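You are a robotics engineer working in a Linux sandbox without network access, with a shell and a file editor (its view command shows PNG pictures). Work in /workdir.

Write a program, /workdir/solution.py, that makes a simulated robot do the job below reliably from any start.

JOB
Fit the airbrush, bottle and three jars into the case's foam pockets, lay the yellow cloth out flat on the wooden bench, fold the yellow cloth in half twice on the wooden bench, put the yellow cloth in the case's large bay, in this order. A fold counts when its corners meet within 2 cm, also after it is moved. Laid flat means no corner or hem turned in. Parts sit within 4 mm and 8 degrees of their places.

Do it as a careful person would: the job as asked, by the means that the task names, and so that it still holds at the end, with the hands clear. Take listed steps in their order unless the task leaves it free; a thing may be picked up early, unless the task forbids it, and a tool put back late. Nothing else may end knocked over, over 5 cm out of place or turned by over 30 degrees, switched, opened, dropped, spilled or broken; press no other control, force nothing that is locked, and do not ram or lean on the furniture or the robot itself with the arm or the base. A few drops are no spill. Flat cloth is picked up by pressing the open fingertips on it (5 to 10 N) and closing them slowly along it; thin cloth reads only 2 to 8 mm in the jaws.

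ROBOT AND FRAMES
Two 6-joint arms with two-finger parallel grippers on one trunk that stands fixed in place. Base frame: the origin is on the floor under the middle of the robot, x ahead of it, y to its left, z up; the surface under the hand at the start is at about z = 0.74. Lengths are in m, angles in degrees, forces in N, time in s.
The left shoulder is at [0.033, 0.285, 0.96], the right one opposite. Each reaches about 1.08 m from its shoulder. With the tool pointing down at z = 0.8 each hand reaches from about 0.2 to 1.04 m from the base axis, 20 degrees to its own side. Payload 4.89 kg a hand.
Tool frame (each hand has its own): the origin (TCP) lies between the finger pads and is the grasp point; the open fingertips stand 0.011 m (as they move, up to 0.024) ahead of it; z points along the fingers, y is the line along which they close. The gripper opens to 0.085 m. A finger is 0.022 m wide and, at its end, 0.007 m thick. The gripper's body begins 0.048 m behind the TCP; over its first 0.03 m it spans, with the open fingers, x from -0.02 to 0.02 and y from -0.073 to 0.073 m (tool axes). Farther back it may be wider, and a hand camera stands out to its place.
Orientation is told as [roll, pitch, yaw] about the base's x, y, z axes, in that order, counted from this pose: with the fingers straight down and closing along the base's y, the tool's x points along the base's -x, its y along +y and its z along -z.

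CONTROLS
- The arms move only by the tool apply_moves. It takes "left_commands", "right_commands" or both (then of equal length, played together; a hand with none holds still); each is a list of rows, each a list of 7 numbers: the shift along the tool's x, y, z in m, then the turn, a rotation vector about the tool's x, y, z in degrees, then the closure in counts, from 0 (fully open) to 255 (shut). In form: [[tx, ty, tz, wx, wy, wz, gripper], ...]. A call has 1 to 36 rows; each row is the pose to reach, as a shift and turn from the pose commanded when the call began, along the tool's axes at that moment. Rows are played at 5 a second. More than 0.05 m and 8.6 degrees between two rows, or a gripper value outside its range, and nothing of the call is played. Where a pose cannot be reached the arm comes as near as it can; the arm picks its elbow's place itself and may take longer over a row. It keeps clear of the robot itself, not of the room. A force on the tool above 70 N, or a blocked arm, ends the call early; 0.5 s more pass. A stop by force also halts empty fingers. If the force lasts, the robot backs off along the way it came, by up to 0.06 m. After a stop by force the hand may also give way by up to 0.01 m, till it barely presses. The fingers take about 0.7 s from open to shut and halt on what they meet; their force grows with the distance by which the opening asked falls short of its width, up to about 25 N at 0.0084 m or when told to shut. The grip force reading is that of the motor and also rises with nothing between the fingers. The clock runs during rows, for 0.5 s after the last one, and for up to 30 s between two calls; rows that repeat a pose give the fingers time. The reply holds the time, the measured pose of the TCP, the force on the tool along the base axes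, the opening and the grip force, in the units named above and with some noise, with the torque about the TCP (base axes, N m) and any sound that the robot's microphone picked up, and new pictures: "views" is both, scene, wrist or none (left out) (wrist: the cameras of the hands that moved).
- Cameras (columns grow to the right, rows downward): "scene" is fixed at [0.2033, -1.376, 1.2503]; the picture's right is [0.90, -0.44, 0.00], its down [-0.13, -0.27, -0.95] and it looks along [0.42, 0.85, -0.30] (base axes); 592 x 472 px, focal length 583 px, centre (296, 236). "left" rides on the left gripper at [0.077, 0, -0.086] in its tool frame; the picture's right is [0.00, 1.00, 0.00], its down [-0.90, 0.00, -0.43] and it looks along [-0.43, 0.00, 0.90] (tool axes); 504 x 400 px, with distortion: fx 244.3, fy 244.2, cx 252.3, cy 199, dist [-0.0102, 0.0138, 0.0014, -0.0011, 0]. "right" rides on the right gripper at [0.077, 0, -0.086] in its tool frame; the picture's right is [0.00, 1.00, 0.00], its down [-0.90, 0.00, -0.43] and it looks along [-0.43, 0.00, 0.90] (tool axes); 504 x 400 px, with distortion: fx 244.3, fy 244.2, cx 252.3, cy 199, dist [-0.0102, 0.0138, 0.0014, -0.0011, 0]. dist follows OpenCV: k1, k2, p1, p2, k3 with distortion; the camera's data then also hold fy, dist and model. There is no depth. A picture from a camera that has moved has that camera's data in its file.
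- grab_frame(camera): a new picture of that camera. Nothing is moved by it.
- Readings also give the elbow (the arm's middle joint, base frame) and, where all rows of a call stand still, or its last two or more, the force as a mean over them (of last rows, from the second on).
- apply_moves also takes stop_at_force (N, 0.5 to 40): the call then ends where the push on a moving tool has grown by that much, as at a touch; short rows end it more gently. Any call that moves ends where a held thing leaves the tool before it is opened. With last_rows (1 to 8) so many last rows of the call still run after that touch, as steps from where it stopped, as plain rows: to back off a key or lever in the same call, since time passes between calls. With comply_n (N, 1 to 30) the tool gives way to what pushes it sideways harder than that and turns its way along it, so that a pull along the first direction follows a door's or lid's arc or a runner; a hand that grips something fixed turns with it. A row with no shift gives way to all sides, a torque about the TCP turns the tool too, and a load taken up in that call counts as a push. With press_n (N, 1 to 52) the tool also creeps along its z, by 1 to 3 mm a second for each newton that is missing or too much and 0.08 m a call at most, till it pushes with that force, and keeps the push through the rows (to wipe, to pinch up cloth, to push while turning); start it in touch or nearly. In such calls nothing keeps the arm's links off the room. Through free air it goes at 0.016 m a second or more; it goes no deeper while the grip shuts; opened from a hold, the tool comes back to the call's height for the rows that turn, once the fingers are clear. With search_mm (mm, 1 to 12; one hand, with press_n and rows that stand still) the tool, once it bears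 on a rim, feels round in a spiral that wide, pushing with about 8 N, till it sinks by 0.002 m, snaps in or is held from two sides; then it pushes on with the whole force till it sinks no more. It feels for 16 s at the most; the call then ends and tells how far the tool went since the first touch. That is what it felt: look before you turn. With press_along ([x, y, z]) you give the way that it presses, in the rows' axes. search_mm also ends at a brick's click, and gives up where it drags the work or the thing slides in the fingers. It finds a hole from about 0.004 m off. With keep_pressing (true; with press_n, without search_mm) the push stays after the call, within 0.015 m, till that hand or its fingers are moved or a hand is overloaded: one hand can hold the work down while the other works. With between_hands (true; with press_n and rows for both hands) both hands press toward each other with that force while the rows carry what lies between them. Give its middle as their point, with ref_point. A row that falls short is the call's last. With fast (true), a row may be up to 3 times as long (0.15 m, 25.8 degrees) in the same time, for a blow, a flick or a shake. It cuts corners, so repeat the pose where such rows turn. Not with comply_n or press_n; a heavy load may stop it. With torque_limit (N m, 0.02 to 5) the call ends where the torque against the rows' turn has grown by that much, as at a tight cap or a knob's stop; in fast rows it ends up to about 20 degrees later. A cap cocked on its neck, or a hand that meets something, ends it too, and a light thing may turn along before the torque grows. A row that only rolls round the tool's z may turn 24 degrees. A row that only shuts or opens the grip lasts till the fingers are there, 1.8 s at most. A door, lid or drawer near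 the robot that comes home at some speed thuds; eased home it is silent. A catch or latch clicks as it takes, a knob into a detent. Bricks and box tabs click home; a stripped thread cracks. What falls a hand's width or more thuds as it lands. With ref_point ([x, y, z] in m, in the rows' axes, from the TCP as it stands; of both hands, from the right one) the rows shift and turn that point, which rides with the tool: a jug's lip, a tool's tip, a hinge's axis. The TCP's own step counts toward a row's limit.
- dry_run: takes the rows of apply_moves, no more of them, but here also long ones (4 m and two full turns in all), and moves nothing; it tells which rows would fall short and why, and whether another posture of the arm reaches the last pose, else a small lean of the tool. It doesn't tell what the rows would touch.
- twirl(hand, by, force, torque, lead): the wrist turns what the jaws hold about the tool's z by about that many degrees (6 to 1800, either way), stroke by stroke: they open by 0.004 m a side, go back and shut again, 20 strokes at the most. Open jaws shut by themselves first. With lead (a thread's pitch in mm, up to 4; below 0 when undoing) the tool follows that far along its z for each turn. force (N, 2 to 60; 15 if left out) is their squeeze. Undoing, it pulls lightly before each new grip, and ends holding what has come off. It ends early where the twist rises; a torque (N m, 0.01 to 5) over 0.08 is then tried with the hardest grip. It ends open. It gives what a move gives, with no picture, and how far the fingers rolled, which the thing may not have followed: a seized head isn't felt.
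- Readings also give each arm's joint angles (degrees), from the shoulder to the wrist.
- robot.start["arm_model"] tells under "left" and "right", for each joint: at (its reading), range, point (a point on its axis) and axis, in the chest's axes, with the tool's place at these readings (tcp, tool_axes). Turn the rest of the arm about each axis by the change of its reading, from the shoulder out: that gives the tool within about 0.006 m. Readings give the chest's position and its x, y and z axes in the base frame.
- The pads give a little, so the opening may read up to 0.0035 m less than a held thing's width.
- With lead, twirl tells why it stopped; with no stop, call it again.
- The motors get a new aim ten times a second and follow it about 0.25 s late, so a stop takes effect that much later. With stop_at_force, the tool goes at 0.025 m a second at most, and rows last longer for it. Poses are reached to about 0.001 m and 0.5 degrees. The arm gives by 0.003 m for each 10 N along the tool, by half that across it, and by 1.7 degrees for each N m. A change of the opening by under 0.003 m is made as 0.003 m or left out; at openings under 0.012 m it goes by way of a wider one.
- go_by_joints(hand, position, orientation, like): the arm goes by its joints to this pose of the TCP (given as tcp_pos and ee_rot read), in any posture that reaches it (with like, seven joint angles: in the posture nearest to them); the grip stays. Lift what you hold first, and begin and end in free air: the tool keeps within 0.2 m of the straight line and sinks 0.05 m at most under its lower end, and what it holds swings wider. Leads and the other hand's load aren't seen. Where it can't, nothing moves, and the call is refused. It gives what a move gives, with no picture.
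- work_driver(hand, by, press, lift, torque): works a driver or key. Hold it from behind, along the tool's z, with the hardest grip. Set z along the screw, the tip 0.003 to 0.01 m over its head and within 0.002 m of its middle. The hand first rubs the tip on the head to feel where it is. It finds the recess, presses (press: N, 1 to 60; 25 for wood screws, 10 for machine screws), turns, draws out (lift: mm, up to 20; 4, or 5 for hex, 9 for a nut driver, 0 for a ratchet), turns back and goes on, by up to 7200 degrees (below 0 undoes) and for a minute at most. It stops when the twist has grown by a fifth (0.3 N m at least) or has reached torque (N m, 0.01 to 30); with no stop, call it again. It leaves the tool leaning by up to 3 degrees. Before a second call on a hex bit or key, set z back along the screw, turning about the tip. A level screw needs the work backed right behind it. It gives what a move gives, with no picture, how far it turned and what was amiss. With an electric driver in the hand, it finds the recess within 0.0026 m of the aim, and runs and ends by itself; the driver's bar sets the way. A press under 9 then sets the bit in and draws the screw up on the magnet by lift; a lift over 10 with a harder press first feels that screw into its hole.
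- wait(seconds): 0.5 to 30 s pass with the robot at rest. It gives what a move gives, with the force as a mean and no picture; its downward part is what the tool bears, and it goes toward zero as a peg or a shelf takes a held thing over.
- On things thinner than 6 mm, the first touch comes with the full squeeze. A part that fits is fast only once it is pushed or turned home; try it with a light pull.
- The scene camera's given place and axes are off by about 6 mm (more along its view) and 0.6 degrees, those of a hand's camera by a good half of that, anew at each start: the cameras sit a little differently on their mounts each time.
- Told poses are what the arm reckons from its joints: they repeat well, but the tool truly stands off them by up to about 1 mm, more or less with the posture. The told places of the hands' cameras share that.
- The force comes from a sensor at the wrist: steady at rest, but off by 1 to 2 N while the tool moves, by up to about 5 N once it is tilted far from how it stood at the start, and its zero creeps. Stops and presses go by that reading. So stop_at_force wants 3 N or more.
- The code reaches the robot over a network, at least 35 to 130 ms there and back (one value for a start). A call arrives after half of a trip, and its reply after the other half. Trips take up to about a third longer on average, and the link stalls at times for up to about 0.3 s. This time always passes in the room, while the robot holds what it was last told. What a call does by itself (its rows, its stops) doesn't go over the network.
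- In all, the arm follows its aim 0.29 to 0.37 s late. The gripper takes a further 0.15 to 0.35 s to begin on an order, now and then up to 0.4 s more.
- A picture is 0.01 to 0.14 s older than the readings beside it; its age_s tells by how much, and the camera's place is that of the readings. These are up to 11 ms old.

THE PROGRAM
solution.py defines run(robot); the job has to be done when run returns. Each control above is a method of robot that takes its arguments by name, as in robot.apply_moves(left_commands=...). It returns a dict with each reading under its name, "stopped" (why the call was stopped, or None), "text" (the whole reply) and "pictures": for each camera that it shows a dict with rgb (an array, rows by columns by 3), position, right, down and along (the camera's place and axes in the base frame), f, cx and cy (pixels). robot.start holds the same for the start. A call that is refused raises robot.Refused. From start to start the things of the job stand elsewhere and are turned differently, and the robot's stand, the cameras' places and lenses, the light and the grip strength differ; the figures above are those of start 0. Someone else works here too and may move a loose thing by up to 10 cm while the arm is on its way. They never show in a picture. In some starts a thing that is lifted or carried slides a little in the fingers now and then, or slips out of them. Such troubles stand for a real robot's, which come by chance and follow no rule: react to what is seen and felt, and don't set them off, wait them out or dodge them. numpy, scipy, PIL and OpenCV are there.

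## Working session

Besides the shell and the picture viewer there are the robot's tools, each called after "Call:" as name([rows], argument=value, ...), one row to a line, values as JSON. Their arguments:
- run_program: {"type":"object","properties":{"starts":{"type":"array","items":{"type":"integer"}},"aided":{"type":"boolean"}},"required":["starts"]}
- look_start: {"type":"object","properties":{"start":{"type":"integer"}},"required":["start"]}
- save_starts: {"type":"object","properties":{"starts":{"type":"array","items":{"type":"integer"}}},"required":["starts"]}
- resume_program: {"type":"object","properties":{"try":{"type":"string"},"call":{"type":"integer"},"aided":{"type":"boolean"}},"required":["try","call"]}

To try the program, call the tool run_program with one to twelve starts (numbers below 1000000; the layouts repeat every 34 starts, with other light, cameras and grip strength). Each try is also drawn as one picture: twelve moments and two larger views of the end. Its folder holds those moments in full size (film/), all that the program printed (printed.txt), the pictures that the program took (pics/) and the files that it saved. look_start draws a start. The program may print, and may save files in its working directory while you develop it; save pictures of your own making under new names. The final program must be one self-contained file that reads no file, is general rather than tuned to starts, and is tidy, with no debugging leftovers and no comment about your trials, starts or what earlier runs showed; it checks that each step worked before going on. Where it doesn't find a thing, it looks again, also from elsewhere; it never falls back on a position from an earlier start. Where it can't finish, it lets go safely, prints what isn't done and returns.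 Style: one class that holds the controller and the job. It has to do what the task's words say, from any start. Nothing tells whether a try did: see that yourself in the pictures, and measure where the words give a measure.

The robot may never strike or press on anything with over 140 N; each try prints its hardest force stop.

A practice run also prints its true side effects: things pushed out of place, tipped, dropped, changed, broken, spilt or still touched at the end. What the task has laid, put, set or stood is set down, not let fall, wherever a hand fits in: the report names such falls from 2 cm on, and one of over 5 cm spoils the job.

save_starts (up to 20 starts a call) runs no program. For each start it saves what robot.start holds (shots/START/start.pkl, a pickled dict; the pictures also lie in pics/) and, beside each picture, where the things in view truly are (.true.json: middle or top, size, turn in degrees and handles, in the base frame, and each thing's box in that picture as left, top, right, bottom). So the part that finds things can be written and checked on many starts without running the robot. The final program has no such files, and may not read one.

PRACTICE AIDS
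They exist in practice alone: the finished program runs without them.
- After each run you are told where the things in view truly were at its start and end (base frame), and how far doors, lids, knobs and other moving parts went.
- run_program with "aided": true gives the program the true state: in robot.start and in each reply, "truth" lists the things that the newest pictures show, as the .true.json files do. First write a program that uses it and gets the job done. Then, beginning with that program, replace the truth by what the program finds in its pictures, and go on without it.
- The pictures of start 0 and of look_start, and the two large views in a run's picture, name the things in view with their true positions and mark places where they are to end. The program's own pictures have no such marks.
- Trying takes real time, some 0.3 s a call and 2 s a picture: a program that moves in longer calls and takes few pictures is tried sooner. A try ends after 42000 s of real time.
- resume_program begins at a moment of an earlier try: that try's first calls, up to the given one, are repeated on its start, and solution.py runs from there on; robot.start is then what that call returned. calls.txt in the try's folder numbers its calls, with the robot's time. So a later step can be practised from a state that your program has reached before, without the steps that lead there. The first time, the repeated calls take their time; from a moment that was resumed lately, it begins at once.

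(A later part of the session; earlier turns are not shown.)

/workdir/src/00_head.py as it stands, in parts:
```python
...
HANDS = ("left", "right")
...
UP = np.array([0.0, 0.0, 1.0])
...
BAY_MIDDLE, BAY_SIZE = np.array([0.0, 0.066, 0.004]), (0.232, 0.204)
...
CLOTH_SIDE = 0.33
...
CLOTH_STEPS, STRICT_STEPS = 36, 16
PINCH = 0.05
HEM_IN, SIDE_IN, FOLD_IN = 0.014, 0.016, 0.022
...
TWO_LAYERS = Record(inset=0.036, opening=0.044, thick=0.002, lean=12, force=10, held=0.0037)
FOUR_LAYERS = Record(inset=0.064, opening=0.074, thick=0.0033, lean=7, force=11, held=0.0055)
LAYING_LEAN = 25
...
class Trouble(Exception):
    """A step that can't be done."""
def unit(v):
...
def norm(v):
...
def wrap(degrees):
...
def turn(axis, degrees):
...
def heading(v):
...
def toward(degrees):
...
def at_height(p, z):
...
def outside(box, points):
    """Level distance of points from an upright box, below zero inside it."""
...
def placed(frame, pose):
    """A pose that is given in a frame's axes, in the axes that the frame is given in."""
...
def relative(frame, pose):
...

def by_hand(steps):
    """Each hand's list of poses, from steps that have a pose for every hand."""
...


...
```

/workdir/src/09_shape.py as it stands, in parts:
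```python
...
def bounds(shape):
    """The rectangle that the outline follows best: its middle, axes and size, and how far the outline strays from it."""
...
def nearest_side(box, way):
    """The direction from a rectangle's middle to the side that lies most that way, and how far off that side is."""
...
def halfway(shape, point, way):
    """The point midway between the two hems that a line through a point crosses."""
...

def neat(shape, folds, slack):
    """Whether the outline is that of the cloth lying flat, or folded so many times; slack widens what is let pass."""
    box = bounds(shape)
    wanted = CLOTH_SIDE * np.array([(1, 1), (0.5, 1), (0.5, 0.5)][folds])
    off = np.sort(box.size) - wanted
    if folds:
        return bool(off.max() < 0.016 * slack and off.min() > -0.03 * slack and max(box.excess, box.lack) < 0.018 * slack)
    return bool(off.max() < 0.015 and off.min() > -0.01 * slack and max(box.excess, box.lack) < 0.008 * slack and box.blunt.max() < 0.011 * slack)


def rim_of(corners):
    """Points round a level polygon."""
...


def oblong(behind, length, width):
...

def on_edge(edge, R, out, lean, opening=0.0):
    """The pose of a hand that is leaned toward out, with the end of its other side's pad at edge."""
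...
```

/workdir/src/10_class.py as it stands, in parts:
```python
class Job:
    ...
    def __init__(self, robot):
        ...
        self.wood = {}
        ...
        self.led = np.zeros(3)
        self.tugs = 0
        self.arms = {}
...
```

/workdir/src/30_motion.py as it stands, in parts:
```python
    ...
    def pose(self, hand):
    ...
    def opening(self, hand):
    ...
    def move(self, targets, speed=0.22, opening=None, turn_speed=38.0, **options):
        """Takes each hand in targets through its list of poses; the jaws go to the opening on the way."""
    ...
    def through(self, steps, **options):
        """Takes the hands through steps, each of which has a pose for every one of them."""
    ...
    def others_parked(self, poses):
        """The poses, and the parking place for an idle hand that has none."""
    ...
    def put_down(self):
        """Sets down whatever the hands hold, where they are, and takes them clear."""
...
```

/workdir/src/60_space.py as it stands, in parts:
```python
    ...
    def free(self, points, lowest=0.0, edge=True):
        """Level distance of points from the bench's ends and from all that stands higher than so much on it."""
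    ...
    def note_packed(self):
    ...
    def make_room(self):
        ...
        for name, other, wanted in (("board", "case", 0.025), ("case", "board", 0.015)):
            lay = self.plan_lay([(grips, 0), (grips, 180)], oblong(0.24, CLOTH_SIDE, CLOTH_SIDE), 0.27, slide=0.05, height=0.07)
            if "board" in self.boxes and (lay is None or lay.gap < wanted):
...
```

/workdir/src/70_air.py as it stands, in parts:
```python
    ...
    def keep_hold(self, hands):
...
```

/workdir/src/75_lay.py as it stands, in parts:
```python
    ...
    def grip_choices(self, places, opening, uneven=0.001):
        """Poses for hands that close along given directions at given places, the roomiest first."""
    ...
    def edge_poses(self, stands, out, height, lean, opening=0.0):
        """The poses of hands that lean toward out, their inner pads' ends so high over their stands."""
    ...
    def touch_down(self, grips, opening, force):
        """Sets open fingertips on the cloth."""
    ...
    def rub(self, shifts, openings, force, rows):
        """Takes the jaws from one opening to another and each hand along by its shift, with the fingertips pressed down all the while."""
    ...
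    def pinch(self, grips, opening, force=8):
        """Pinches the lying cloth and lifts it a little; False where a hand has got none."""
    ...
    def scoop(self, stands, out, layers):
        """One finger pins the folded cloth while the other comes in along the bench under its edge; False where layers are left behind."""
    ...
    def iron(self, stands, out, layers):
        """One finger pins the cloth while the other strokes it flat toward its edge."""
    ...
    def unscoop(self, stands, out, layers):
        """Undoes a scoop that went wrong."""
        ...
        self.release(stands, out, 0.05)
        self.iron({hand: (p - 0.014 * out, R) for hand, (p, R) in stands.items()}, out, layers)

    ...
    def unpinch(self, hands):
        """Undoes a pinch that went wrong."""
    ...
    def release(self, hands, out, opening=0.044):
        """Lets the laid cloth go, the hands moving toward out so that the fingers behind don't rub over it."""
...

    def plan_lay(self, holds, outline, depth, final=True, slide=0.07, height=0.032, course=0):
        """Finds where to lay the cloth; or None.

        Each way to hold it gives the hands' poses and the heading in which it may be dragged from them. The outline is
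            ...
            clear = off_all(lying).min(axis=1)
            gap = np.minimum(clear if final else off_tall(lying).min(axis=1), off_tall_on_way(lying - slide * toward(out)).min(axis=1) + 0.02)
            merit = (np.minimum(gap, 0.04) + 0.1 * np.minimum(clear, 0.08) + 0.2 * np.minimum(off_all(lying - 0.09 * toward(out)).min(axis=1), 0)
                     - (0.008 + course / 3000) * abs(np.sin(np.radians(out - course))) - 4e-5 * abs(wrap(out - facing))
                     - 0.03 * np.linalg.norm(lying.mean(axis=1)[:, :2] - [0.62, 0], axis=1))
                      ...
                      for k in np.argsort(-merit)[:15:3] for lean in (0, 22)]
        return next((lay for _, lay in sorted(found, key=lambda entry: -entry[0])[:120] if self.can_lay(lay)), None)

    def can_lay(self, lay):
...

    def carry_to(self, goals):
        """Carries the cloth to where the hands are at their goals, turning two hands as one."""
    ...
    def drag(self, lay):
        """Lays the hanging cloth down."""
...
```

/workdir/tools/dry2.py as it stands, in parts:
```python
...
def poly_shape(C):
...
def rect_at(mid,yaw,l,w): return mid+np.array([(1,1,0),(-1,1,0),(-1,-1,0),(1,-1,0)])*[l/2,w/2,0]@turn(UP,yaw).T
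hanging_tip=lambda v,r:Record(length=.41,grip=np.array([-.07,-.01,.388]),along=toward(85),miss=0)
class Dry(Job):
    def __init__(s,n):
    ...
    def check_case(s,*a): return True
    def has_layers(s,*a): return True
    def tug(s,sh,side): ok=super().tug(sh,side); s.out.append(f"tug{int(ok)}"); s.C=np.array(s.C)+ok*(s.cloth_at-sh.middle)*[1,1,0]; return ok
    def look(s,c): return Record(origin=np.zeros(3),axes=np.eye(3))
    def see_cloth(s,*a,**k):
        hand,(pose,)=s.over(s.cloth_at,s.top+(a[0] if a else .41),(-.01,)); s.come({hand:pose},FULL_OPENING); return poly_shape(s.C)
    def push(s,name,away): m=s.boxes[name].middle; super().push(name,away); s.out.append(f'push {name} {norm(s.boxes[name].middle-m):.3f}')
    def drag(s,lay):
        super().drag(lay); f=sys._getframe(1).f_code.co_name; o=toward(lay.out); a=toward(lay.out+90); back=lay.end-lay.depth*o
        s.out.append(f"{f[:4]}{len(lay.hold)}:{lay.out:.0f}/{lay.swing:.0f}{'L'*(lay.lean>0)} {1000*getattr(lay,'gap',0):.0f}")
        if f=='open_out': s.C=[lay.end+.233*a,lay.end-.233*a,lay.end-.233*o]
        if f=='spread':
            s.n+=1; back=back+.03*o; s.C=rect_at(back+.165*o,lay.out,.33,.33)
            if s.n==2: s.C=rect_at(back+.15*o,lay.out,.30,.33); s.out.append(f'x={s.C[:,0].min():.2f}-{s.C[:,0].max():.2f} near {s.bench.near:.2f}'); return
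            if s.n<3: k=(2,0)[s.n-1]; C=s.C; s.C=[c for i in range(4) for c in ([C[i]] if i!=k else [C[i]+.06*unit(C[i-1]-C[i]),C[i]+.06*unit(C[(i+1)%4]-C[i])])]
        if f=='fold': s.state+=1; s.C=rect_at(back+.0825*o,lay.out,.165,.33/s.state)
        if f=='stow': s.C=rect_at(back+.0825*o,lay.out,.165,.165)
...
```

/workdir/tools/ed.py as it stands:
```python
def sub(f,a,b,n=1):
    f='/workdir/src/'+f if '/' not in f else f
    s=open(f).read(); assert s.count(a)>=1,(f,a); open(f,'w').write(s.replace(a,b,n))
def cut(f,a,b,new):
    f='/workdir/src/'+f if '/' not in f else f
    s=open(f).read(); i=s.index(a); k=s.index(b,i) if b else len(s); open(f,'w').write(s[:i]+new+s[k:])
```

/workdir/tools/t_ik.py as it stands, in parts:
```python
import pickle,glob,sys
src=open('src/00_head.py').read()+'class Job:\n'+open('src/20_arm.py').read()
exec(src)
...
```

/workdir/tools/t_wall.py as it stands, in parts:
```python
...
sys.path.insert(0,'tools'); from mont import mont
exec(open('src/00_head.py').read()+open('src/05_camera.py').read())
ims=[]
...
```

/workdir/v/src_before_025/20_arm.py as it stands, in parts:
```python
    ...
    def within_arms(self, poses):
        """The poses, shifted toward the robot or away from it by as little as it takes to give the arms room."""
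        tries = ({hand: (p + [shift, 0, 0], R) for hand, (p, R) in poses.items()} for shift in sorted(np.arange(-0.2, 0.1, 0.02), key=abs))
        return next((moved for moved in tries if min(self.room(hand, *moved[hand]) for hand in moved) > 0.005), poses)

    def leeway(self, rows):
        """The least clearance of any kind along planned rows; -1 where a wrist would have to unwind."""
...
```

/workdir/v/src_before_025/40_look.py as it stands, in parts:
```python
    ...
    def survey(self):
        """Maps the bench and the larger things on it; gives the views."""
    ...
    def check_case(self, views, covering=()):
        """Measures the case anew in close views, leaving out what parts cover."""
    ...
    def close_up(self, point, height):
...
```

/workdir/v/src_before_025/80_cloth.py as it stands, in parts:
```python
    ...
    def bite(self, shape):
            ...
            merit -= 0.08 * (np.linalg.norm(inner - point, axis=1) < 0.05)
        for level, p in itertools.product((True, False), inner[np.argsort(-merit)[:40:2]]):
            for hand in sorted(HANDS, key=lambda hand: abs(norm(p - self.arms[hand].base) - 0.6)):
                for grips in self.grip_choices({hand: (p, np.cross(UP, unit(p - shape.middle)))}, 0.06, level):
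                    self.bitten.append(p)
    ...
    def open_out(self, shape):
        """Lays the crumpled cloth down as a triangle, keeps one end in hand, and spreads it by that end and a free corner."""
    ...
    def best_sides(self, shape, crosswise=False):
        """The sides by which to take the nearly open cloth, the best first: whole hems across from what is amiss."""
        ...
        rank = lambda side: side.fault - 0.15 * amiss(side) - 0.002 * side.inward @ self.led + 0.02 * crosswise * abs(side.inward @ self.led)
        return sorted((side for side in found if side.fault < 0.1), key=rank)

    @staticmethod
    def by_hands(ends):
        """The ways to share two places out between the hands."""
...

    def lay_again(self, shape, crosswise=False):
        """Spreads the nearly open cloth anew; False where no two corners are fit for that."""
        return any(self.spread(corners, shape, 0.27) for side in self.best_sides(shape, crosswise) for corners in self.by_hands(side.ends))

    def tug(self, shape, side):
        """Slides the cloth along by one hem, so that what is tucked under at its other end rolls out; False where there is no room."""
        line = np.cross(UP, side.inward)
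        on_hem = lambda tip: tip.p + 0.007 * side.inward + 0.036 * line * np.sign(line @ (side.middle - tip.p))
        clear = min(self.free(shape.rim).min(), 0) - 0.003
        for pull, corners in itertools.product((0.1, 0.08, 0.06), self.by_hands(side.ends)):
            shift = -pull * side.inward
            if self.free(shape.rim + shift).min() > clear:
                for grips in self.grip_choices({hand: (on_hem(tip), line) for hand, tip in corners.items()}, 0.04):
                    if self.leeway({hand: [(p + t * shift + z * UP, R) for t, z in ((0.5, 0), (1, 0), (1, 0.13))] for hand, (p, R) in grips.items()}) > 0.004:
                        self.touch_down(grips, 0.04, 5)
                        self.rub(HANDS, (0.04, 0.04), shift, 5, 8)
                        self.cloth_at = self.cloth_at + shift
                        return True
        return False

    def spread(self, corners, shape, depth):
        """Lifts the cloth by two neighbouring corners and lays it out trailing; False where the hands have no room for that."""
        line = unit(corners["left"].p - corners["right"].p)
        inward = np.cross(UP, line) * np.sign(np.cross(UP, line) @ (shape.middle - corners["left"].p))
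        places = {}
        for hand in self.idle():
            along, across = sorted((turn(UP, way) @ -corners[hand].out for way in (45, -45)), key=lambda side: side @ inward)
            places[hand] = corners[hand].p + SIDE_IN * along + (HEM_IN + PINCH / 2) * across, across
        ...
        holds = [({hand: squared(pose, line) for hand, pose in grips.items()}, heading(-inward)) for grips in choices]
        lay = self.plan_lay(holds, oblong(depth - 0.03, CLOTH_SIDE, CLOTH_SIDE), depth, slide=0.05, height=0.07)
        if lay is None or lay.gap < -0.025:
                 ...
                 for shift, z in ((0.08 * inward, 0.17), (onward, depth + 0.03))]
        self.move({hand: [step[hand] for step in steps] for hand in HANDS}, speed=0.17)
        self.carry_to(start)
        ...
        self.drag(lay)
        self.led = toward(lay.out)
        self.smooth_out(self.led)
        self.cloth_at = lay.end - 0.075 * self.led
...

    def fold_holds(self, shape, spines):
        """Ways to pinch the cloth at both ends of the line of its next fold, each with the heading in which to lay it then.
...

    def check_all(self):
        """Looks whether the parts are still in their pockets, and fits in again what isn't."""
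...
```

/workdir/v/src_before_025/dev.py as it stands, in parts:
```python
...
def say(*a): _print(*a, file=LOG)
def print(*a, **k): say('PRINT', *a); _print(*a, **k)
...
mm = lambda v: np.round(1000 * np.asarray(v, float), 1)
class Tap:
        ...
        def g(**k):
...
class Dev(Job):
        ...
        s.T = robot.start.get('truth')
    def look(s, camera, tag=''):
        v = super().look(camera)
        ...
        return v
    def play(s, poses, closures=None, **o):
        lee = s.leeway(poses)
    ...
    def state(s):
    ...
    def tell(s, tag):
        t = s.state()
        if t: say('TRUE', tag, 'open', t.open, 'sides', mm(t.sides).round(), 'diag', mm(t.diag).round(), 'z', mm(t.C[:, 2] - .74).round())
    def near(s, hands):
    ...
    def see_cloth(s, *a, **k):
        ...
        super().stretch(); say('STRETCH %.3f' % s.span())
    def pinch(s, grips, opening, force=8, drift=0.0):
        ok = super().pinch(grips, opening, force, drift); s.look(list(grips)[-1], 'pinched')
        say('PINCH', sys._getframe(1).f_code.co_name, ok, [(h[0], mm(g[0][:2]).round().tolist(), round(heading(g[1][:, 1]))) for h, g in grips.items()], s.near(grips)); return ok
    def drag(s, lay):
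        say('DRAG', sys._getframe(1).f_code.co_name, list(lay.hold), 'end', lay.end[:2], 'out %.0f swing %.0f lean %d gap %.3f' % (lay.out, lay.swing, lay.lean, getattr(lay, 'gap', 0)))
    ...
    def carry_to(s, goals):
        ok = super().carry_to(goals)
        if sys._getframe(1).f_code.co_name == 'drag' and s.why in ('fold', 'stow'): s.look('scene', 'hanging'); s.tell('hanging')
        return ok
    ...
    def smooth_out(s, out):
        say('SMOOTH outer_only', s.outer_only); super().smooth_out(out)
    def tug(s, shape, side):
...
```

```bash
cd /workdir && cat > /tmp/e.py <<'E'
exec(open('/workdir/tools/ed.py').read())
sub('00_head.py','def by_hand(','def per_hand(')
sub('30_motion.py','by_hand(steps)','per_hand(steps)')
cut('09_shape.py','def neat(','def rim_of(','''def neat(shape, folds, slack):
    """Whether the outline is that of the cloth lying flat, or folded so many times; slack widens what is let pass."""
    box = bounds(shape)
    off = np.sort(box.size) / (CLOTH_SIDE * np.array([(1, 1), (0.5, 1), (0.5, 0.5)][folds]) + 0.004) - 1
    if folds:
        return bool(off.max() < 0.042 * slack and off.min() > -0.052 * slack and max(box.excess, box.lack) < 0.014 * slack)
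    return bool(np.abs(off).max() < 0.035 * slack and max(box.excess, box.lack) < 0.008 * slack and box.blunt.max() < 0.011 * slack)


''')
sub('09_shape.py','''def on_edge(''','''def moved(stands, shift):
    return {hand: (p + shift, R) for hand, (p, R) in stands.items()}


def on_edge(''')
sub('75_lay.py','self.iron({hand: (p - 0.014 * out, R) for hand, (p, R) in stands.items()}, out, layers)','self.iron(moved(stands, -0.014 * out), out, layers)')
sub('20_arm.py','''        tries = ({hand: (p + [shift, 0, 0], R) for hand, (p, R) in poses.items()} for shift in sorted(np.arange(-0.2, 0.1, 0.02), key=abs))
        return next((moved for moved in tries if min(self.room(hand, *moved[hand]) for hand in moved) > 0.005), poses)''','''        tries = (moved(poses, [shift, 0, 0]) for shift in sorted(np.arange(-0.2, 0.1, 0.02), key=abs))
        return next((tried for tried in tries if min(self.room(hand, *tried[hand]) for hand in tried) > 0.005), poses)''')
sub('75_lay.py','''    def plan_lay(self, holds, outline, depth, final=True, slide=0.07, height=0.032, course=0):
        """Finds where to lay the cloth; or None.
''','''    def plan_lay(self, holds, outline, depth, final=True, slide=0.07, height=0.032, course=0, suits=bool):
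        """Finds where to lay the cloth so that it suits what follows; or None.
''')
sub('75_lay.py','''0.1 * np.minimum(clear, 0.08) + 0.2 * np.minimum(off_all(lying - 0.09 * toward(out)).min(axis=1), 0)
''','''0.1 * np.minimum(clear, 0.08)
''')
sub('75_lay.py','''if self.can_lay(lay)), None)''','''if self.can_lay(lay) and suits(lay)), None)''')
sub('75_lay.py','''    def carry_to(''','''    def plan_spread(self, holds, depth):
        """Where to lay the cloth out by two corners, with room to stroke its hem forward and to tug it back."""
        return self.plan_lay(holds, oblong(depth + 0.04, depth + 0.15, CLOTH_SIDE), depth, slide=0.05, height=0.07)

    def carry_to(''')
sub('75_lay.py','''off_tall_on_way(lying - slide * toward(out)).min(axis=1) + 0.02)''','''off_tall_on_way(lying - slide * toward(out)).min(axis=1) + 0.03)''')
sub('60_space.py','self.plan_lay([(grips, 0), (grips, 180)], oblong(0.24, CLOTH_SIDE, CLOTH_SIDE), 0.27, slide=0.05, height=0.07)','self.plan_spread([(grips, 0), (grips, 180)], 0.27)')
f='80_cloth.py'
sub(f,'''        for level, p in itertools.product((True, False), inner[np.argsort(-merit)[:40:2]]):''','''        order = np.argsort(-merit)
        for uneven, p in [*itertools.product((0.001, 0.009), inner[order[:40:2]]), *itertools.product((0.009,), inner[order[40::2]])]:''')
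sub(f,'0.06, level):','0.06, uneven):')
sub(f,'by_hands','shared_out',9)
cut(f,'    def tug(','    def spread(','''    def tug(self, shape, side):
        """Slides the cloth along by one hem, so that pleats and what is tucked under roll out; False where there is no room."""
        line, hem = np.cross(UP, side.inward), (side.middle, turn(UP, heading(-side.inward)))
        on_hem = lambda tip: tip.p + 0.007 * side.inward + 0.036 * line * np.sign(line @ (side.middle - tip.p))
        square, goals = oblong(CLOTH_SIDE, CLOTH_SIDE, CLOTH_SIDE), []
        for pull, drift, swing in itertools.product((0.1, 0.08, 0.06), (0, 0.012, -0.012, 0.024, -0.024), (0, 4, -4, 8, -8)):
            p, R = placed(hem, (np.array([pull, drift, 0]), turn(UP, swing)))
            gap = self.free(p + square @ R.T).min()
            if gap > -0.02:
                goals.append((min(gap, 0.012) + 0.2 * pull - 0.1 * abs(drift) - 4e-4 * abs(swing), p, R))
        choices = [grips for corners in self.shared_out(side.ends)
                   for grips in self.grip_choices({hand: (on_hem(tip), line) for hand, tip in corners.items()}, 0.04)]
        for (_, *goal), grips in itertools.product(sorted(goals, key=lambda entry: -entry[0]), choices[:2]):
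            shifts = {hand: placed(goal, relative(hem, grip))[0] - grip[0] for hand, grip in grips.items()}
            ends = {hand: (p + shifts[hand], R) for hand, (p, R) in grips.items()}
            if self.free(np.array([p for p, _ in ends.values()])).min() > 0.014 and self.leeway(per_hand([ends, moved(ends, 0.1 * UP)])) > 0.004:
                self.touch_down(grips, 0.04, 5)
                self.rub(shifts, (0.04, 0.04), 5, 8)
                self.cloth_at = at_height(placed(goal, ([-CLOTH_SIDE / 2, 0, 0], np.eye(3)))[0], self.top)
                return True
        return False

''')
sub(f,'self.plan_lay(holds, oblong(depth - 0.03, CLOTH_SIDE, CLOTH_SIDE), depth, slide=0.05, height=0.07)','self.plan_spread(holds, depth)')
sub(f,'''        self.move({hand: [step[hand] for step in steps] for hand in HANDS}, speed=0.17)''','''        self.through(steps, speed=0.17)''')
sub(f,'''        self.led = toward(lay.out)
''','''        self.led, self.tugs = toward(lay.out), 0
''')
cut(f,'    def fold_holds(','    def check_all(','''    def fold_holds(self, shape):
        """Ways to pinch the flat cloth at both ends of a middle line, each with the heading in which to lay it then.

        The half that comes to lie on top creeps forward in laying, so the line is set back by a little."""
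        box, holds = bounds(shape), []
        for across in (*box.axes.T[:2], *-box.axes.T[:2]):
            line, half = nearest_side(box, np.cross(UP, across))
            ends = [Record(p=halfway(shape, box.middle + way * (half - FOLD_IN) * line, across) - 0.002 * across) for way in (1, -1)]
            for pair in self.shared_out(ends):
                choices = self.grip_choices({hand: (end.p, across) for hand, end in pair.items()}, PINCH)
                holds += [(grips, heading(across)) for grips in choices[:1]]
        return holds

    def fold_once(self, shape, spines):
        """Lifts the flat cloth by its middle line and lays it down doubled.

        Like the next two steps, it gives the sides on which the cloth's folds then lie, or None where there is no room."""
        depth = (CLOTH_SIDE - PINCH) / 2
        doubled = lambda lay: Record(middle=lay.end + (CLOTH_SIDE / 4 - depth) * toward(lay.out), axes=turn(UP, lay.out), size=CLOTH_SIDE / np.array([2, 1]))
        lay = self.plan_lay(self.fold_holds(shape), oblong(depth, CLOTH_SIDE / 2, CLOTH_SIDE + 0.04), depth, slide=0.06, height=0.031, course=90,
                            suits=lambda lay: self.plan_turn(doubled(lay), toward(lay.out)))
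        if lay is None:
            return None
        if not self.pinch(lay.grips, PINCH):
            self.unpinch(HANDS)
            return spines
        self.through([moved(lay.grips, (depth + 0.03) * UP)], speed=0.12)
        self.drag(lay)
        self.release(HANDS, toward(lay.out))
        return [toward(lay.out)]

    def plan_turn(self, box, spine):
        """The roomiest way to turn one end of the doubled cloth over onto the other; or None.

        The end is laid a little short, since it creeps forward when the folded cloth is picked up."""
        (spine, half_width), found = nearest_side(box, spine), []
        for side, insets in itertools.product((1, -1), itertools.permutations([(0.01, 0.02), (0.127, 0.148)])):
            way, half = nearest_side(box, side * np.cross(UP, spine))
            places = lambda ahead, k: {hand: box.middle + ahead * way + (half_width - inset[k]) * spine for hand, inset in zip(HANDS, insets)}
            gaps = [self.free(np.array([*places(end * (half + 0.018), 0).values()])).min() for end in (-1, 1)]
            radius = half - TWO_LAYERS.inset - 0.004
            for stands in self.stands(places(TWO_LAYERS.inset - half, 0), -way, TWO_LAYERS.opening)[:1]:
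                arc = [self.edge_poses(moved(stands, radius * (1 - np.cos(t)) * way), way, 0.011 + 0.6 * radius * np.sin(t),
                                       np.interp(t, [0, np.pi], [-TWO_LAYERS.lean, LAYING_LEAN])) for t in np.linspace(0, np.pi, 7)]
                room = self.leeway(per_hand([moved(arc[0], 0.1 * UP), *arc, moved(arc[-1], 0.025 * way + 0.1 * UP)]))
                if room > 0.003 and gaps[0] > 0:
                    ironing = {hand: (p, stands[hand][1]) for hand, p in places(half - 0.056, 1).items()}
                    found.append((min(room, 0.015) + min(gaps[1], 0.01), Record(stands=stands, way=way, arc=arc[1:], ironing=ironing)))
        return max(found, key=lambda entry: entry[0], default=(0, None))[1]

    def fold_again(self, shape, spines):
        """Scoops up one end of the doubled cloth, turns it over onto the other, and strokes it flat."""
        plan = self.plan_turn(bounds(shape), spines[0])
        if plan is None:
            return None
        if not self.scoop(plan.stands, -plan.way, TWO_LAYERS):
            self.unscoop(plan.stands, -plan.way, TWO_LAYERS)
            return spines
        self.through(plan.arc, speed=0.13)
        self.release(HANDS, plan.way, 0.05)
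        self.iron(plan.ironing, plan.way, TWO_LAYERS)
        self.cloth_at = self.cloth_at + CLOTH_SIDE / 4 * plan.way
        return spines + [-plan.way]

    def plan_stow(self, box, spines):
        """The way to take the folded cloth by its hems and lay it trailing into the bay that turns it least; or None."""
        (way, half), (aside, half_width) = (nearest_side(box, -spine) for spine in spines[::-1])
        pin, depth = (half - FOUR_LAYERS.inset) * way + (half_width - 0.05) * aside, 2 * half - FOUR_LAYERS.inset
        bay = self.case[0] + self.case[1] @ BAY_MIDDLE
        line = np.linspace(box.middle, bay, 20)
        high = max(thing.top for thing in self.boxes.values() if outside(thing, line).min() < 0.14) - self.top + depth + 0.04
        up = [(-0.3 * depth, 0.7 * depth), (-0.7 * depth, depth), (-0.7 * depth, high)]
        down = [(-depth - 0.035, high, 0), (-depth - 0.035, depth + 0.03, 0), (-depth - 0.03, depth + 0.012, 0), (-depth, depth - 0.02, 0),
                (-0.02, 0.024, LAYING_LEAN), (0.0, 0.014, LAYING_LEAN)]
        found = []
        for hand, quarter in itertools.product(HANDS, range(4)):
            swing = wrap(heading(self.case[1][:, 0]) + 90 * quarter - heading(way))
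            frame = turn(UP, swing)
            end, out = bay + frame @ (pin + 0.014 * way - 0.005 * aside), frame @ way
            for stands in self.stands({hand: box.middle + pin}, way, FOUR_LAYERS.opening):
                peel = [self.edge_poses(moved(stands, x * way), way, z, 0) for x, z in up]
                lay = [{hand: on_edge(end + x * out + z * UP, frame @ stands[hand][1], out, lean)} for x, z, lean in down]
                room = self.leeway(per_hand([self.others_parked(step) for step in [*peel, *lay, moved(lay[-1], 0.025 * out + 0.1 * UP)]]))
                if room > 0.003:
                    found.append((abs(swing) + 200 * (quarter % 2) - 2000 * min(room, 0.012),
                                  Record(stands=stands, way=way, peel=peel, lay=lay, out=out, frame=frame)))
        return min(found, key=lambda entry: entry[0], default=(0, None))[1]

    def stow(self, shape, spines):
        """Scoops the folded cloth up and lays it into the bay."""
        if not self.check_case(self.close_up(self.case[0], self.top + 0.2)):
            self.cloth_at = None
            raise Trouble("the case isn't where it was")
        plan = self.plan_stow(bounds(shape), spines)
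        if plan is None:
            return None
        if not self.scoop(plan.stands, plan.way, FOUR_LAYERS):
            self.unscoop(plan.stands, plan.way, FOUR_LAYERS)
            return spines
        self.through(plan.peel, speed=0.12)
        self.keep_hold(plan.stands)
        self.through(plan.lay[:2], speed=0.13, turn_speed=30)
        self.cloth_at = self.case[0] + self.case[1] @ BAY_MIDDLE
        self.through(plan.lay[2:], speed=0.11)
        self.release(plan.stands, plan.out, 0.05)
        return [plan.frame @ spine for spine in spines]

    def in_bay(self, shape):
        return bool(np.all(np.abs(((shape.rim - self.case[0]) @ self.case[1] - BAY_MIDDLE)[:, :2]) < np.array(BAY_SIZE) / 2 + 0.008))

    def flatten(self, shape, crosswise):
        """One step toward the cloth lying flat: after a lay a tug by the hem that trailed, then one by the best hem, else another lay."""
        share, self.tugs = shape.area / CLOTH_SIDE ** 2, self.tugs + 1
        hems = [side for side in self.best_sides(shape) if side.fault < 0.04]
        trailing = [side for side in hems if side.inward @ self.led > 0.8 and self.tugs == 1 and share > 0.7]
        if any(self.tug(shape, side) for side in trailing[:1] or hems[:self.tugs <= 2 and share > 0.9]):
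            return
        if share < 0.58 or not self.lay_again(shape, 0.1 if share > 0.66 else 0.03, crosswise):
            self.open_out(shape)

    def put_cloth_away(self):
        """Takes the cloth on, step by step, from whatever state it is seen in."""
        spines = []
        for step in range(CLOTH_STEPS):
            try:
                if self.cloth_at is None:
                    self.survey()
                    self.note_packed()
                    if self.cloth_at is None:
                        break
                shape = self.see_cloth(0.3 if len(spines) == 2 else 0.41)
                slack, after = 1 + 0.06 * max(step - STRICT_STEPS, 0), None
                if neat(shape, len(spines), slack):
                    if len(spines) == 2 and self.in_bay(shape):
                        return
                    if spines or self.free(shape.rim).min() > -0.008 * slack ** 2:
                        after = (self.fold_once, self.fold_again, self.stow)[len(spines)](shape, spines)
                spines = after or []
                if after is None:
                    self.flatten(shape, crosswise=step > 8)
            except Trouble as trouble:
                print("trying again:", trouble)
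                self.put_down()
        raise Trouble("the cloth isn't folded in the bay")

''')
sub(f,'''    def lay_again(self, shape, crosswise=False):
        """Spreads the nearly open cloth anew; False where no two corners are fit for that."""
        return any(self.spread(corners, shape, 0.27) for side in self.best_sides(shape, crosswise) for corners in self.shared_out(side.ends))''','''    def lay_again(self, shape, fault, crosswise):
        """Spreads the nearly open cloth anew, by a side with no more than some fault; False where none is fit for that."""
        return any(self.spread(corners, shape, 0.27) for side in self.best_sides(shape, crosswise) if side.fault < fault
                   for corners in self.shared_out(side.ends))''')
sub(f,'''        return sorted((side for side in found if side.fault < 0.1), key=rank)''','''        return sorted(found, key=rank)''')
sub('10_class.py','self.tugs = 0','self.tugs = 2')
E
python3 /tmp/e.py && python3 tools/build.py && grep -h "REL\|SHAPE" runs/02[1-4]_start46/dev.txt | cut -c1-170; grep -n "for hand in\|(hands)\|hands)" src/30_motion.py | tail -12
```

```text
REL scooped w 7.2 [[39.0, 9.0, 13.0], [40.0, -269.0, 142.0], [36.0, -268.0, 143.0], [34.0, 9.0, 22.0]] spread 307
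SHAPE 2 area 0.27 sure 1.00 size [170.6 169.7] ex 5.3 lack 4.9 blunt [6.7 2.8 5.4 0.8] tips [(92, 5), (95, 5), (82, 5), (89, 7)]
REL scooped w 4.1 [[31.0, -5.0, -4.0], [34.0, -4.0, 0.0], [36.0, -2.0, 14.0], [20.0, 3.0, -20.0]] spread 38
REL lifted w 4.1 [[32.0, -5.0, -5.0], [34.0, -4.0, 0.0], [36.0, -2.0, 13.0], [21.0, 3.0, -20.0]] spread 37
SHAPE 7 area 0.24 sure 1.00 size [168.4 155.7] ex 6.3 lack 12.2 blunt [ 8.1  2.8  8.7 12. ] tips [(114, 8), (97, 6), (92, 8), (86, 9)]
SHAPE 8 area 0.25 sure 1.00 size [175.6 156.2] ex 7.8 lack 13.9 blunt [ 5.4  2.6 16.9  1.4] tips [(120, 7), (94, 9), (81, 6), (87, 9)]
REL scooped w 7.7 [[40.0, 9.0, 13.0], [41.0, -284.0, 96.0], [37.0, -283.0, 98.0], [34.0, 9.0, 21.0]] spread 305
SHAPE 2 area 0.26 sure 1.00 size [171.9 166.9] ex 7.7 lack 4.4 blunt [5.8 2.3 5.5 2.4] tips [(92, 4), (95, 10), (80, 10), (87, 6)]
REL scooped w 2.9 [[11.0, -1.0, 22.0], [20.0, -14.0, 23.0], [27.0, -27.0, 26.0], [20.0, 0.0, 2.0]] spread 37
REL lifted w 2.4 [[26.0, -8.0, 9.0], [39.0, -108.0, 286.0], [40.0, -110.0, 288.0], [20.0, 1.0, 2.0]] spread 307
SHAPE 7 area 0.26 sure 1.00 size [194.9 165. ] ex 9.7 lack 46.2 blunt [63.3  2.8  0.7  9.9] tips [(86, 5), (90, 4), (128, 4), (126, 10), (78, 3)]
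SHAPE 8 area 0.25 sure 1.00 size [192.5 165. ] ex 10.9 lack 45.0 blunt [60.8  2.2  2.8 13.2] tips [(95, 4), (92, 5), (130, 4), (78, 2)]
REL scooped w 7.9 [[40.0, 9.0, 13.0], [38.0, -285.0, 98.0], [35.0, -284.0, 100.0], [34.0, 10.0, 21.0]] spread 306
SHAPE 2 area 0.26 sure 1.00 size [169.4 166.7] ex 4.0 lack 4.6 blunt [6.1 2.2 5.7 0.5] tips [(90, 4), (94, 5), (86, 6), (90, 7)]
REL scooped w 3.1 [[0.0, -174.0, 75.0], [0.0, -174.0, 77.0], [-1.0, -171.0, 78.0], [5.0, -168.0, 68.0]] spread 12
REL lifted w 3.1 [[-4.0, 1.0, 217.0], [-1.0, 8.0, 222.0], [-3.0, 9.0, 221.0], [16.0, -15.0, 204.0]] spread 35
SHAPE 7 area 0.26 sure 1.00 size [170.6 169.9] ex 3.1 lack 18.0 blunt [25.8  5.9  6.2  1.4] tips [(100, 7), (90, 5), (88, 8)]
REL scooped w 7.9 [[40.0, 8.0, 14.0], [40.0, -284.0, 100.0], [36.0, -284.0, 102.0], [34.0, 9.0, 21.0]] spread 305
SHAPE 2 area 0.26 sure 1.00 size [169.7 170. ] ex 4.6 lack 4.2 blunt [5.5 3.4 4.8 0.7] tips [(92, 5), (93, 4), (84, 4), (89, 6)]
REL scooped w 8.4 [[39.0, -9.0, 22.0], [46.0, -9.0, 20.0], [40.0, -9.0, 28.0], [39.0, -14.0, 10.0]] spread 19
REL lifted w 7.9 [[39.0, -8.0, 22.0], [46.0, -7.0, 20.0], [40.0, -7.0, 26.0], [40.0, -13.0, 10.0]] spread 18
SHAPE 7 area 0.27 sure 1.00 size [173.1 167.9] ex 10.6 lack 5.1 blunt [0.5 0.9 5.  5.5] tips [(88, 3), (86, 6), (84, 6), (77, 6)]
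SHAPE 8 area 0.27 sure 1.00 size [171.7 168.7] ex 10.7 lack 3.0 blunt [0.9 2.4 2.4 3.6] tips [(87, 3), (90, 4), (84, 5), (77, 7)]
114:        return {**{hand: self.park(hand) for hand in self.idle()}, **poses}
119:        self.closure.update({hand: self.counts(opening) for hand in poses})
122:        if any(over[hand][0][2] > poses[hand][0][2] + 0.001 for hand in poses):
125:    def rise(self, hands):
127:        low = [hand for hand in hands if self.pose(hand)[0][2] < self.top + CLEAR_HEIGHT - 0.005]
129:            self.move({hand: [(at_height(self.pose(hand)[0], self.top + CLEAR_HEIGHT), self.pose(hand)[1])] for hand in low}, speed=0.15)
136:        return self.move({hand: [(self.pose(hand)[0] + by, self.pose(hand)[1])] for hand in hands}, **options)
145:                    for hand in hands}
146:        return self.play({hand: [self.pose(hand)] * rows for hand in hands}, closures, **options)
150:        hands = [hand for hand in HANDS if self.closure[hand] == 255 and self.opening(hand) > HOLDS_CLOTH]
151:        down_to = lambda z: {hand: [(at_height(self.pose(hand)[0], min(self.pose(hand)[0][2], self.top + z)), self.pose(hand)[1])] for hand in hands}
155:            self.jaws(hands, max(map(self.opening, hands)) + 0.025, rows=3)
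```

```bash
cd /workdir && cat > /tmp/e.py <<'E'
exec(open('/workdir/tools/ed.py').read())
cut('dev.py','    def pinch(','    def drag(','''    def pinch(s, grips, opening, force=8):
        ok = super().pinch(grips, opening, force); s.look(list(grips)[-1], 'pinched')
        say('PINCH', sys._getframe(1).f_code.co_name, ok, [(h[0], mm(g[0][:2]).round().tolist(), round(heading(g[1][:, 1]))) for h, g in grips.items()], s.near(grips) or ['w=%.1f' % mm(s.opening(h)) for h in grips]); return ok
    def scoop(s, stands, out, layers):
        ok = super().scoop(stands, out, layers); w = ['w=%.1f' % mm(s.opening(h)) for h in stands]
        for h in stands: s.look(h, 'scooped'); s.rel('scooped', h)
        say('PINCH', 'scoop', ok, [(h[0], mm(g[0][:2]).round().tolist()) for h, g in stands.items()], 'out %.0f' % heading(out), *w); return ok
    def rel(s, tag, hand):
        C = s.corners(); p, R = s.pose(hand)
        if C is not None: say('REL', tag, hand, 'w', mm(s.opening(hand)), mm((C - p) @ R).round().tolist(), 'spread %.0f' % (1000 * s.state().spread))
    def iron(s, stands, out, layers):
        s.look(list(stands)[-1], 'released'); s.tell('released'); super().iron(stands, out, layers)
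    def plan_stow(s, box, spines):
        plan = super().plan_stow(box, spines)
        say('STOW', plan and (list(plan.stands), 'way %.0f out %.0f' % (heading(plan.way), heading(plan.out)))); return plan
    def release(s, hands, out, opening=0.044):
        if sys._getframe(1).f_code.co_name in ('stow', 'fold_again'): h = list(hands)[-1]; s.look(h, 'laid'); s.rel('laid', h)
        super().release(hands, out, opening)
''')
sub('dev.py',"s.why in ('fold', 'stow')","s.why == 'fold_once'")
sub('dev.py',"say('SMOOTH outer_only', s.outer_only); super().smooth_out(out)","say('SMOOTH outer_only False'); super().smooth_out(out)")
sub('dev.py',"'z', mm(t.C[:, 2] - .74).round())","'z', mm(t.C[:, 2] - .74).round(), 'spread %.0f' % (1000 * t.spread), *([mm(t.C - [*t.C.mean(0)[:2], .74]).round().astype(int).tolist()] if t.spread < .08 else []))")
f='/workdir/tools/dry2.py'
cut(f,'    def has_layers','    def look(','''    def tug(s,sh,side):
        m=s.cloth_at; ok=super().tug(sh,side); s.out.append(f"tug{int(ok)}"+f"/{1000*norm(s.cloth_at-m):.0f}"*ok)
        if ok: s.C=rect_at(s.cloth_at,heading(side.inward),.335,.335); s.out.append(f'free {1000*s.free(np.array(poly_shape(s.C).rim)).min():.0f}')
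        return ok
    def scoop(s,*a): super().scoop(*a); return True
    def fold_again(s,sh,sp):
        b=bounds(sh); r=super().fold_again(sh,sp); s.out.append('turn %s'%(r and round(heading(-r[1]))))
        if r: s.C=rect_at(b.middle-.0835*r[1],heading(r[1]),.168,.168)
        return r
    def stow(s,sh,sp):
        p=s.plan_stow(bounds(sh),sp); r=super().stow(sh,sp); s.out.append('stow %s'%(p and (list(p.stands)[0][0],round(heading(p.frame[:,0])),round(wrap(heading(p.out)-heading(s.case[1][:,0]))))))
        if r: s.C=rect_at(s.cloth_at,heading(r[1]),.168,.168)
        return r
''')
cut(f,"        if f=='spread':","    def play(",'''        if f=='spread':
            s.n+=1; s.C=rect_at(lay.end+(-.24+.15)*o,lay.out+ROT,.29,.333)
            if s.n==1 and AGAIN: C=s.C; s.C=[c for i in range(4) for c in ([C[i]] if i!=2 else [C[i]+.1*unit(C[i-1]-C[i]),C[i]+.1*unit(C[(i+1)%4]-C[i])])]
        if f=='fold_once': s.C=rect_at(back+.0825*o,lay.out,.167,.335)
''')
sub(f,"class Dry(","ROT=float(os.environ.get('ROT',0)); AGAIN=int(os.environ.get('AGAIN',0))\nclass Dry(")
E
python3 /tmp/e.py; (python3 tools/dry2.py 0 1 2 3 4 5 6 7 8 9 10 11 > /tmp/o1 2>&1 & python3 tools/dry2.py 12 13 14 15 16 17 18 19 20 21 22 23 > /tmp/o2 2>&1; wait); cat /tmp/o1 /tmp/o2 | cut -c1-330
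```

```text
eback (most recent call last):
  File "/workdir/tools/dry2.py", line 52, in <module>
    try: j.make_room(); j.put_cloth_away()
                        ~~~~~~~~~~~~~~~~^^
  File "<string>", line 2218, in put_cloth_away
  File "<string>", line 2197, in flatten
  File "<string>", line 1982, in open_out
  File "<string>", line 1765, in find_diagonal
  File "<string>", line 1692, in find_tip
  File "<string>", line 287, in yellow
AttributeError: 'types.SimpleNamespace' object has no attribute 'red'

0 38 cpu 4 push board 0.038 []
eback (most recent call last):
  File "/workdir/tools/dry2.py", line 52, in <module>
    try: j.make_room(); j.put_cloth_away()
                        ~~~~~~~~~~~~~~~~^^
  File "<string>", line 2218, in put_cloth_away
  File "<string>", line 2197, in flatten
  File "<string>", line 1982, in open_out
  File "<string>", line 1765, in find_diagonal
  File "<string>", line 1692, in find_tip
  File "<string>", line 287, in yellow
AttributeError: 'types.SimpleNamespace' object has no attribute 'red'

1 56 cpu 5 push board 0.038 | push case 0.038 [(['shift', 'push', 'push'], -0.008), (['shift', 'push', 'push'], -0.008), (['rise', 'push', 'push'], -0.006)]
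eback (most recent call last):
  File "/workdir/tools/dry2.py", line 52, in <module>
    try: j.make_room(); j.put_cloth_away()
                        ~~~~~~~~~~~~~~~~^^
  File "<string>", line 2218, in put_cloth_away
  File "<string>", line 2197, in flatten
  File "<string>", line 1982, in open_out
  File "<string>", line 1765, in find_diagonal
  File "<string>", line 1692, in find_tip
  File "<string>", line 287, in yellow
AttributeError: 'types.SimpleNamespace' object has no attribute 'red'

2 39 cpu 4 push board 0.038 [(['find_tip', 'find_diagonal', 'open_out'], -1.0)]
eback (most recent call last):
  File "/workdir/tools/dry2.py", line 52, in <module>
    try: j.make_room(); j.put_cloth_away()
                        ~~~~~~~~~~~~~~~~^^
  File "<string>", line 2218, in put_cloth_away
  File "<string>", line 2197, in flatten
  File "<string>", line 1982, in open_out
  File "<string>", line 1765, in find_diagonal
  File "<string>", line 1692, in find_tip
  File "<string>", line 287, in yellow
AttributeError: 'types.SimpleNamespace' object has no attribute 'red'

3 38 cpu 4 push board 0.038 []
eback (most recent call last):
  File "/workdir/tools/dry2.py", line 52, in <module>
    try: j.make_room(); j.put_cloth_away()
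                        ~~~~~~~~~~~~~~~~^^
  File "<string>", line 2218, in put_cloth_away
  File "<string>", line 2197, in flatten
  File "<string>", line 1982, in open_out
  File "<string>", line 1765, in find_diagonal
  File "<string>", line 1692, in find_tip
  File "<string>", line 287, in yellow
AttributeError: 'types.SimpleNamespace' object has no attribute 'red'

4 25 cpu 3  []
eback (most recent call last):
  File "/workdir/tools/dry2.py", line 52, in <module>
    try: j.make_room(); j.put_cloth_away()
                        ~~~~~~~~~~~~~~~~^^
  File "<string>", line 2218, in put_cloth_away
  File "<string>", line 2197, in flatten
  File "<string>", line 1982, in open_out
  File "<string>", line 1765, in find_diagonal
  File "<string>", line 1692, in find_tip
  File "<string>", line 287, in yellow
AttributeError: 'types.SimpleNamespace' object has no attribute 'red'

5 54 cpu 3 push board 0.038 | push case 0.038 []
eback (most recent call last):
  File "/workdir/tools/dry2.py", line 52, in <module>
    try: j.make_room(); j.put_cloth_away()
                        ~~~~~~~~~~~~~~~~^^
  File "<string>", line 2218, in put_cloth_away
  File "<string>", line 2197, in flatten
  File "<string>", line 1982, in open_out
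  File "<string>", line 1765, in find_diagonal
  File "<string>", line 1692, in find_tip
  File "<string>", line 287, in yellow
AttributeError: 'types.SimpleNamespace' object has no attribute 'red'

6 24 cpu 2  []
eback (most recent call last):
  File "/workdir/tools/dry2.py", line 52, in <module>
    try: j.make_room(); j.put_cloth_away()
                        ~~~~~~~~~~~~~~~~^^
  File "<string>", line 2218, in put_cloth_away
  File "<string>", line 2197, in flatten
  File "<string>", line 1982, in open_out
  File "<string>", line 1765, in find_diagonal
  File "<string>", line 1692, in find_tip
  File "<string>", line 287, in yellow
AttributeError: 'types.SimpleNamespace' object has no attribute 'red'

7 38 cpu 3 push board 0.038 []
eback (most recent call last):
  File "/workdir/tools/dry2.py", line 52, in <module>
    try: j.make_room(); j.put_cloth_away()
                        ~~~~~~~~~~~~~~~~^^
  File "<string>", line 2218, in put_cloth_away
  File "<string>", line 2197, in flatten
  File "<string>", line 1982, in open_out
  File "<string>", line 1765, in find_diagonal
  File "<string>", line 1692, in find_tip
  File "<string>", line 287, in yellow
AttributeError: 'types.SimpleNamespace' object has no attribute 'red'

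8 51 cpu 4 push board 0.038 | push case 0.038 [(['shift', 'push', 'push'], -0.008), (['shift', 'push', 'push'], -0.008), (['rise', 'push', 'push'], -0.006), (['find_t
eback (most recent call last):
  File "/workdir/tools/dry2.py", line 52, in <module>
    try: j.make_room(); j.put_cloth_away()
                        ~~~~~~~~~~~~~~~~^^
  File "<string>", line 2218, in put_cloth_away
  File "<string>", line 2197, in flatten
  File "<string>", line 1982, in open_out
  File "<string>", line 1765, in find_diagonal
  File "<string>", line 1692, in find_tip
  File "<string>", line 287, in yellow
AttributeError: 'types.SimpleNamespace' object has no attribute 'red'

9 55 cpu 4 push board 0.038 | push case 0.038 [(['shift', 'push', 'push'], -0.008), (['shift', 'push', 'push'], -0.008), (['rise', 'push', 'push'], -0.006)]
eback (most recent call last):
  File "/workdir/tools/dry2.py", line 52, in <module>
    try: j.make_room(); j.put_cloth_away()
                        ~~~~~~~~~~~~~~~~^^
  File "<string>", line 2218, in put_cloth_away
  File "<string>", line 2197, in flatten
  File "<string>", line 1982, in open_out
  File "<string>", line 1765, in find_diagonal
  File "<string>", line 1692, in find_tip
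  File "<string>", line 287, in yellow
AttributeError: 'types.SimpleNamespace' object has no attribute 'red'

10 38 cpu 3 push board 0.038 []
eback (most recent call last):
  File "/workdir/tools/dry2.py", line 52, in <module>
    try: j.make_room(); j.put_cloth_away()
                        ~~~~~~~~~~~~~~~~^^
  File "<string>", line 2218, in put_cloth_away
  File "<string>", line 2197, in flatten
  File "<string>", line 1982, in open_out
  File "<string>", line 1765, in find_diagonal
  File "<string>", line 1692, in find_tip
  File "<string>", line 287, in yellow
AttributeError: 'types.SimpleNamespace' object has no attribute 'red'

11 51 cpu 3 push board 0.038 | push case 0.038 []
eback (most recent call last):
  File "/workdir/tools/dry2.py", line 52, in <module>
    try: j.make_room(); j.put_cloth_away()
                        ~~~~~~~~~~~~~~~~^^
  File "<string>", line 2218, in put_cloth_away
  File "<string>", line 2197, in flatten
  File "<string>", line 1982, in open_out
  File "<string>", line 1765, in find_diagonal
  File "<string>", line 1692, in find_tip
  File "<string>", line 287, in yellow
AttributeError: 'types.SimpleNamespace' object has no attribute 'red'

12 25 cpu 2  []
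eback (most recent call last):
  File "/workdir/tools/dry2.py", line 52, in <module>
    try: j.make_room(); j.put_cloth_away()
                        ~~~~~~~~~~~~~~~~^^
  File "<string>", line 2218, in put_cloth_away
  File "<string>", line 2197, in flatten
  File "<string>", line 1982, in open_out
  File "<string>", line 1765, in find_diagonal
  File "<string>", line 1692, in find_tip
  File "<string>", line 287, in yellow
AttributeError: 'types.SimpleNamespace' object has no attribute 'red'

13 24 cpu 3  []
eback (most recent call last):
  File "/workdir/tools/dry2.py", line 52, in <module>
    try: j.make_room(); j.put_cloth_away()
                        ~~~~~~~~~~~~~~~~^^
  File "<string>", line 2218, in put_cloth_away
  File "<string>", line 2197, in flatten
  File "<string>", line 1982, in open_out
  File "<string>", line 1765, in find_diagonal
  File "<string>", line 1692, in find_tip
  File "<string>", line 287, in yellow
AttributeError: 'types.SimpleNamespace' object has no attribute 'red'

14 38 cpu 3 push board 0.038 []
eback (most recent call last):
  File "/workdir/tools/dry2.py", line 52, in <module>
    try: j.make_room(); j.put_cloth_away()
                        ~~~~~~~~~~~~~~~~^^
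  File "<string>", line 2218, in put_cloth_away
  File "<string>", line 2197, in flatten
  File "<string>", line 1982, in open_out
  File "<string>", line 1765, in find_diagonal
  File "<string>", line 1692, in find_tip
  File "<string>", line 287, in yellow
AttributeError: 'types.SimpleNamespace' object has no attribute 'red'

15 27 cpu 3  []
eback (most recent call last):
  File "/workdir/tools/dry2.py", line 52, in <module>
    try: j.make_room(); j.put_cloth_away()
                        ~~~~~~~~~~~~~~~~^^
  File "<string>", line 2218, in put_cloth_away
  File "<string>", line 2197, in flatten
  File "<string>", line 1982, in open_out
  File "<string>", line 1765, in find_diagonal
  File "<string>", line 1692, in find_tip
  File "<string>", line 287, in yellow
AttributeError: 'types.SimpleNamespace' object has no attribute 'red'

16 39 cpu 3 push board 0.038 []
eback (most recent call last):
  File "/workdir/tools/dry2.py", line 52, in <module>
    try: j.make_room(); j.put_cloth_away()
                        ~~~~~~~~~~~~~~~~^^
  File "<string>", line 2218, in put_cloth_away
  File "<string>", line 2197, in flatten
  File "<string>", line 1982, in open_out
  File "<string>", line 1765, in find_diagonal
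  File "<string>", line 1692, in find_tip
  File "<string>", line 287, in yellow
AttributeError: 'types.SimpleNamespace' object has no attribute 'red'

17 25 cpu 3  []
eback (most recent call last):
  File "/workdir/tools/dry2.py", line 52, in <module>
    try: j.make_room(); j.put_cloth_away()
                        ~~~~~~~~~~~~~~~~^^
  File "<string>", line 2218, in put_cloth_away
  File "<string>", line 2197, in flatten
  File "<string>", line 1982, in open_out
  File "<string>", line 1765, in find_diagonal
  File "<string>", line 1692, in find_tip
  File "<string>", line 287, in yellow
AttributeError: 'types.SimpleNamespace' object has no attribute 'red'

18 54 cpu 3 push board 0.038 | push case 0.038 []
eback (most recent call last):
  File "/workdir/tools/dry2.py", line 52, in <module>
    try: j.make_room(); j.put_cloth_away()
                        ~~~~~~~~~~~~~~~~^^
  File "<string>", line 2218, in put_cloth_away
  File "<string>", line 2197, in flatten
  File "<string>", line 1982, in open_out
  File "<string>", line 1765, in find_diagonal
  File "<string>", line 1692, in find_tip
  File "<string>", line 287, in yellow
AttributeError: 'types.SimpleNamespace' object has no attribute 'red'

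19 25 cpu 3  []
eback (most recent call last):
  File "/workdir/tools/dry2.py", line 52, in <module>
    try: j.make_room(); j.put_cloth_away()
                        ~~~~~~~~~~~~~~~~^^
  File "<string>", line 2218, in put_cloth_away
  File "<string>", line 2197, in flatten
  File "<string>", line 1982, in open_out
  File "<string>", line 1765, in find_diagonal
  File "<string>", line 1692, in find_tip
  File "<string>", line 287, in yellow
AttributeError: 'types.SimpleNamespace' object has no attribute 'red'

20 54 cpu 3 push board 0.038 | push case 0.038 []
eback (most recent call last):
  File "/workdir/tools/dry2.py", line 52, in <module>
    try: j.make_room(); j.put_cloth_away()
                        ~~~~~~~~~~~~~~~~^^
  File "<string>", line 2218, in put_cloth_away
  File "<string>", line 2197, in flatten
  File "<string>", line 1982, in open_out
  File "<string>", line 1765, in find_diagonal
  File "<string>", line 1692, in find_tip
  File "<string>", line 287, in yellow
AttributeError: 'types.SimpleNamespace' object has no attribute 'red'

21 27 cpu 3  []
eback (most recent call last):
  File "/workdir/tools/dry2.py", line 52, in <module>
    try: j.make_room(); j.put_cloth_away()
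                        ~~~~~~~~~~~~~~~~^^
  File "<string>", line 2218, in put_cloth_away
  File "<string>", line 2197, in flatten
  File "<string>", line 1982, in open_out
  File "<string>", line 1765, in find_diagonal
  File "<string>", line 1692, in find_tip
  File "<string>", line 287, in yellow
AttributeError: 'types.SimpleNamespace' object has no attribute 'red'

22 27 cpu 3  []
eback (most recent call last):
  File "/workdir/tools/dry2.py", line 52, in <module>
    try: j.make_room(); j.put_cloth_away()
                        ~~~~~~~~~~~~~~~~^^
  File "<string>", line 2218, in put_cloth_away
  File "<string>", line 2197, in flatten
  File "<string>", line 1982, in open_out
  File "<string>", line 1765, in find_diagonal
  File "<string>", line 1692, in find_tip
  File "<string>", line 287, in yellow
AttributeError: 'types.SimpleNamespace' object has no attribute 'red'

23 38 cpu 3 push board 0.038 []
```

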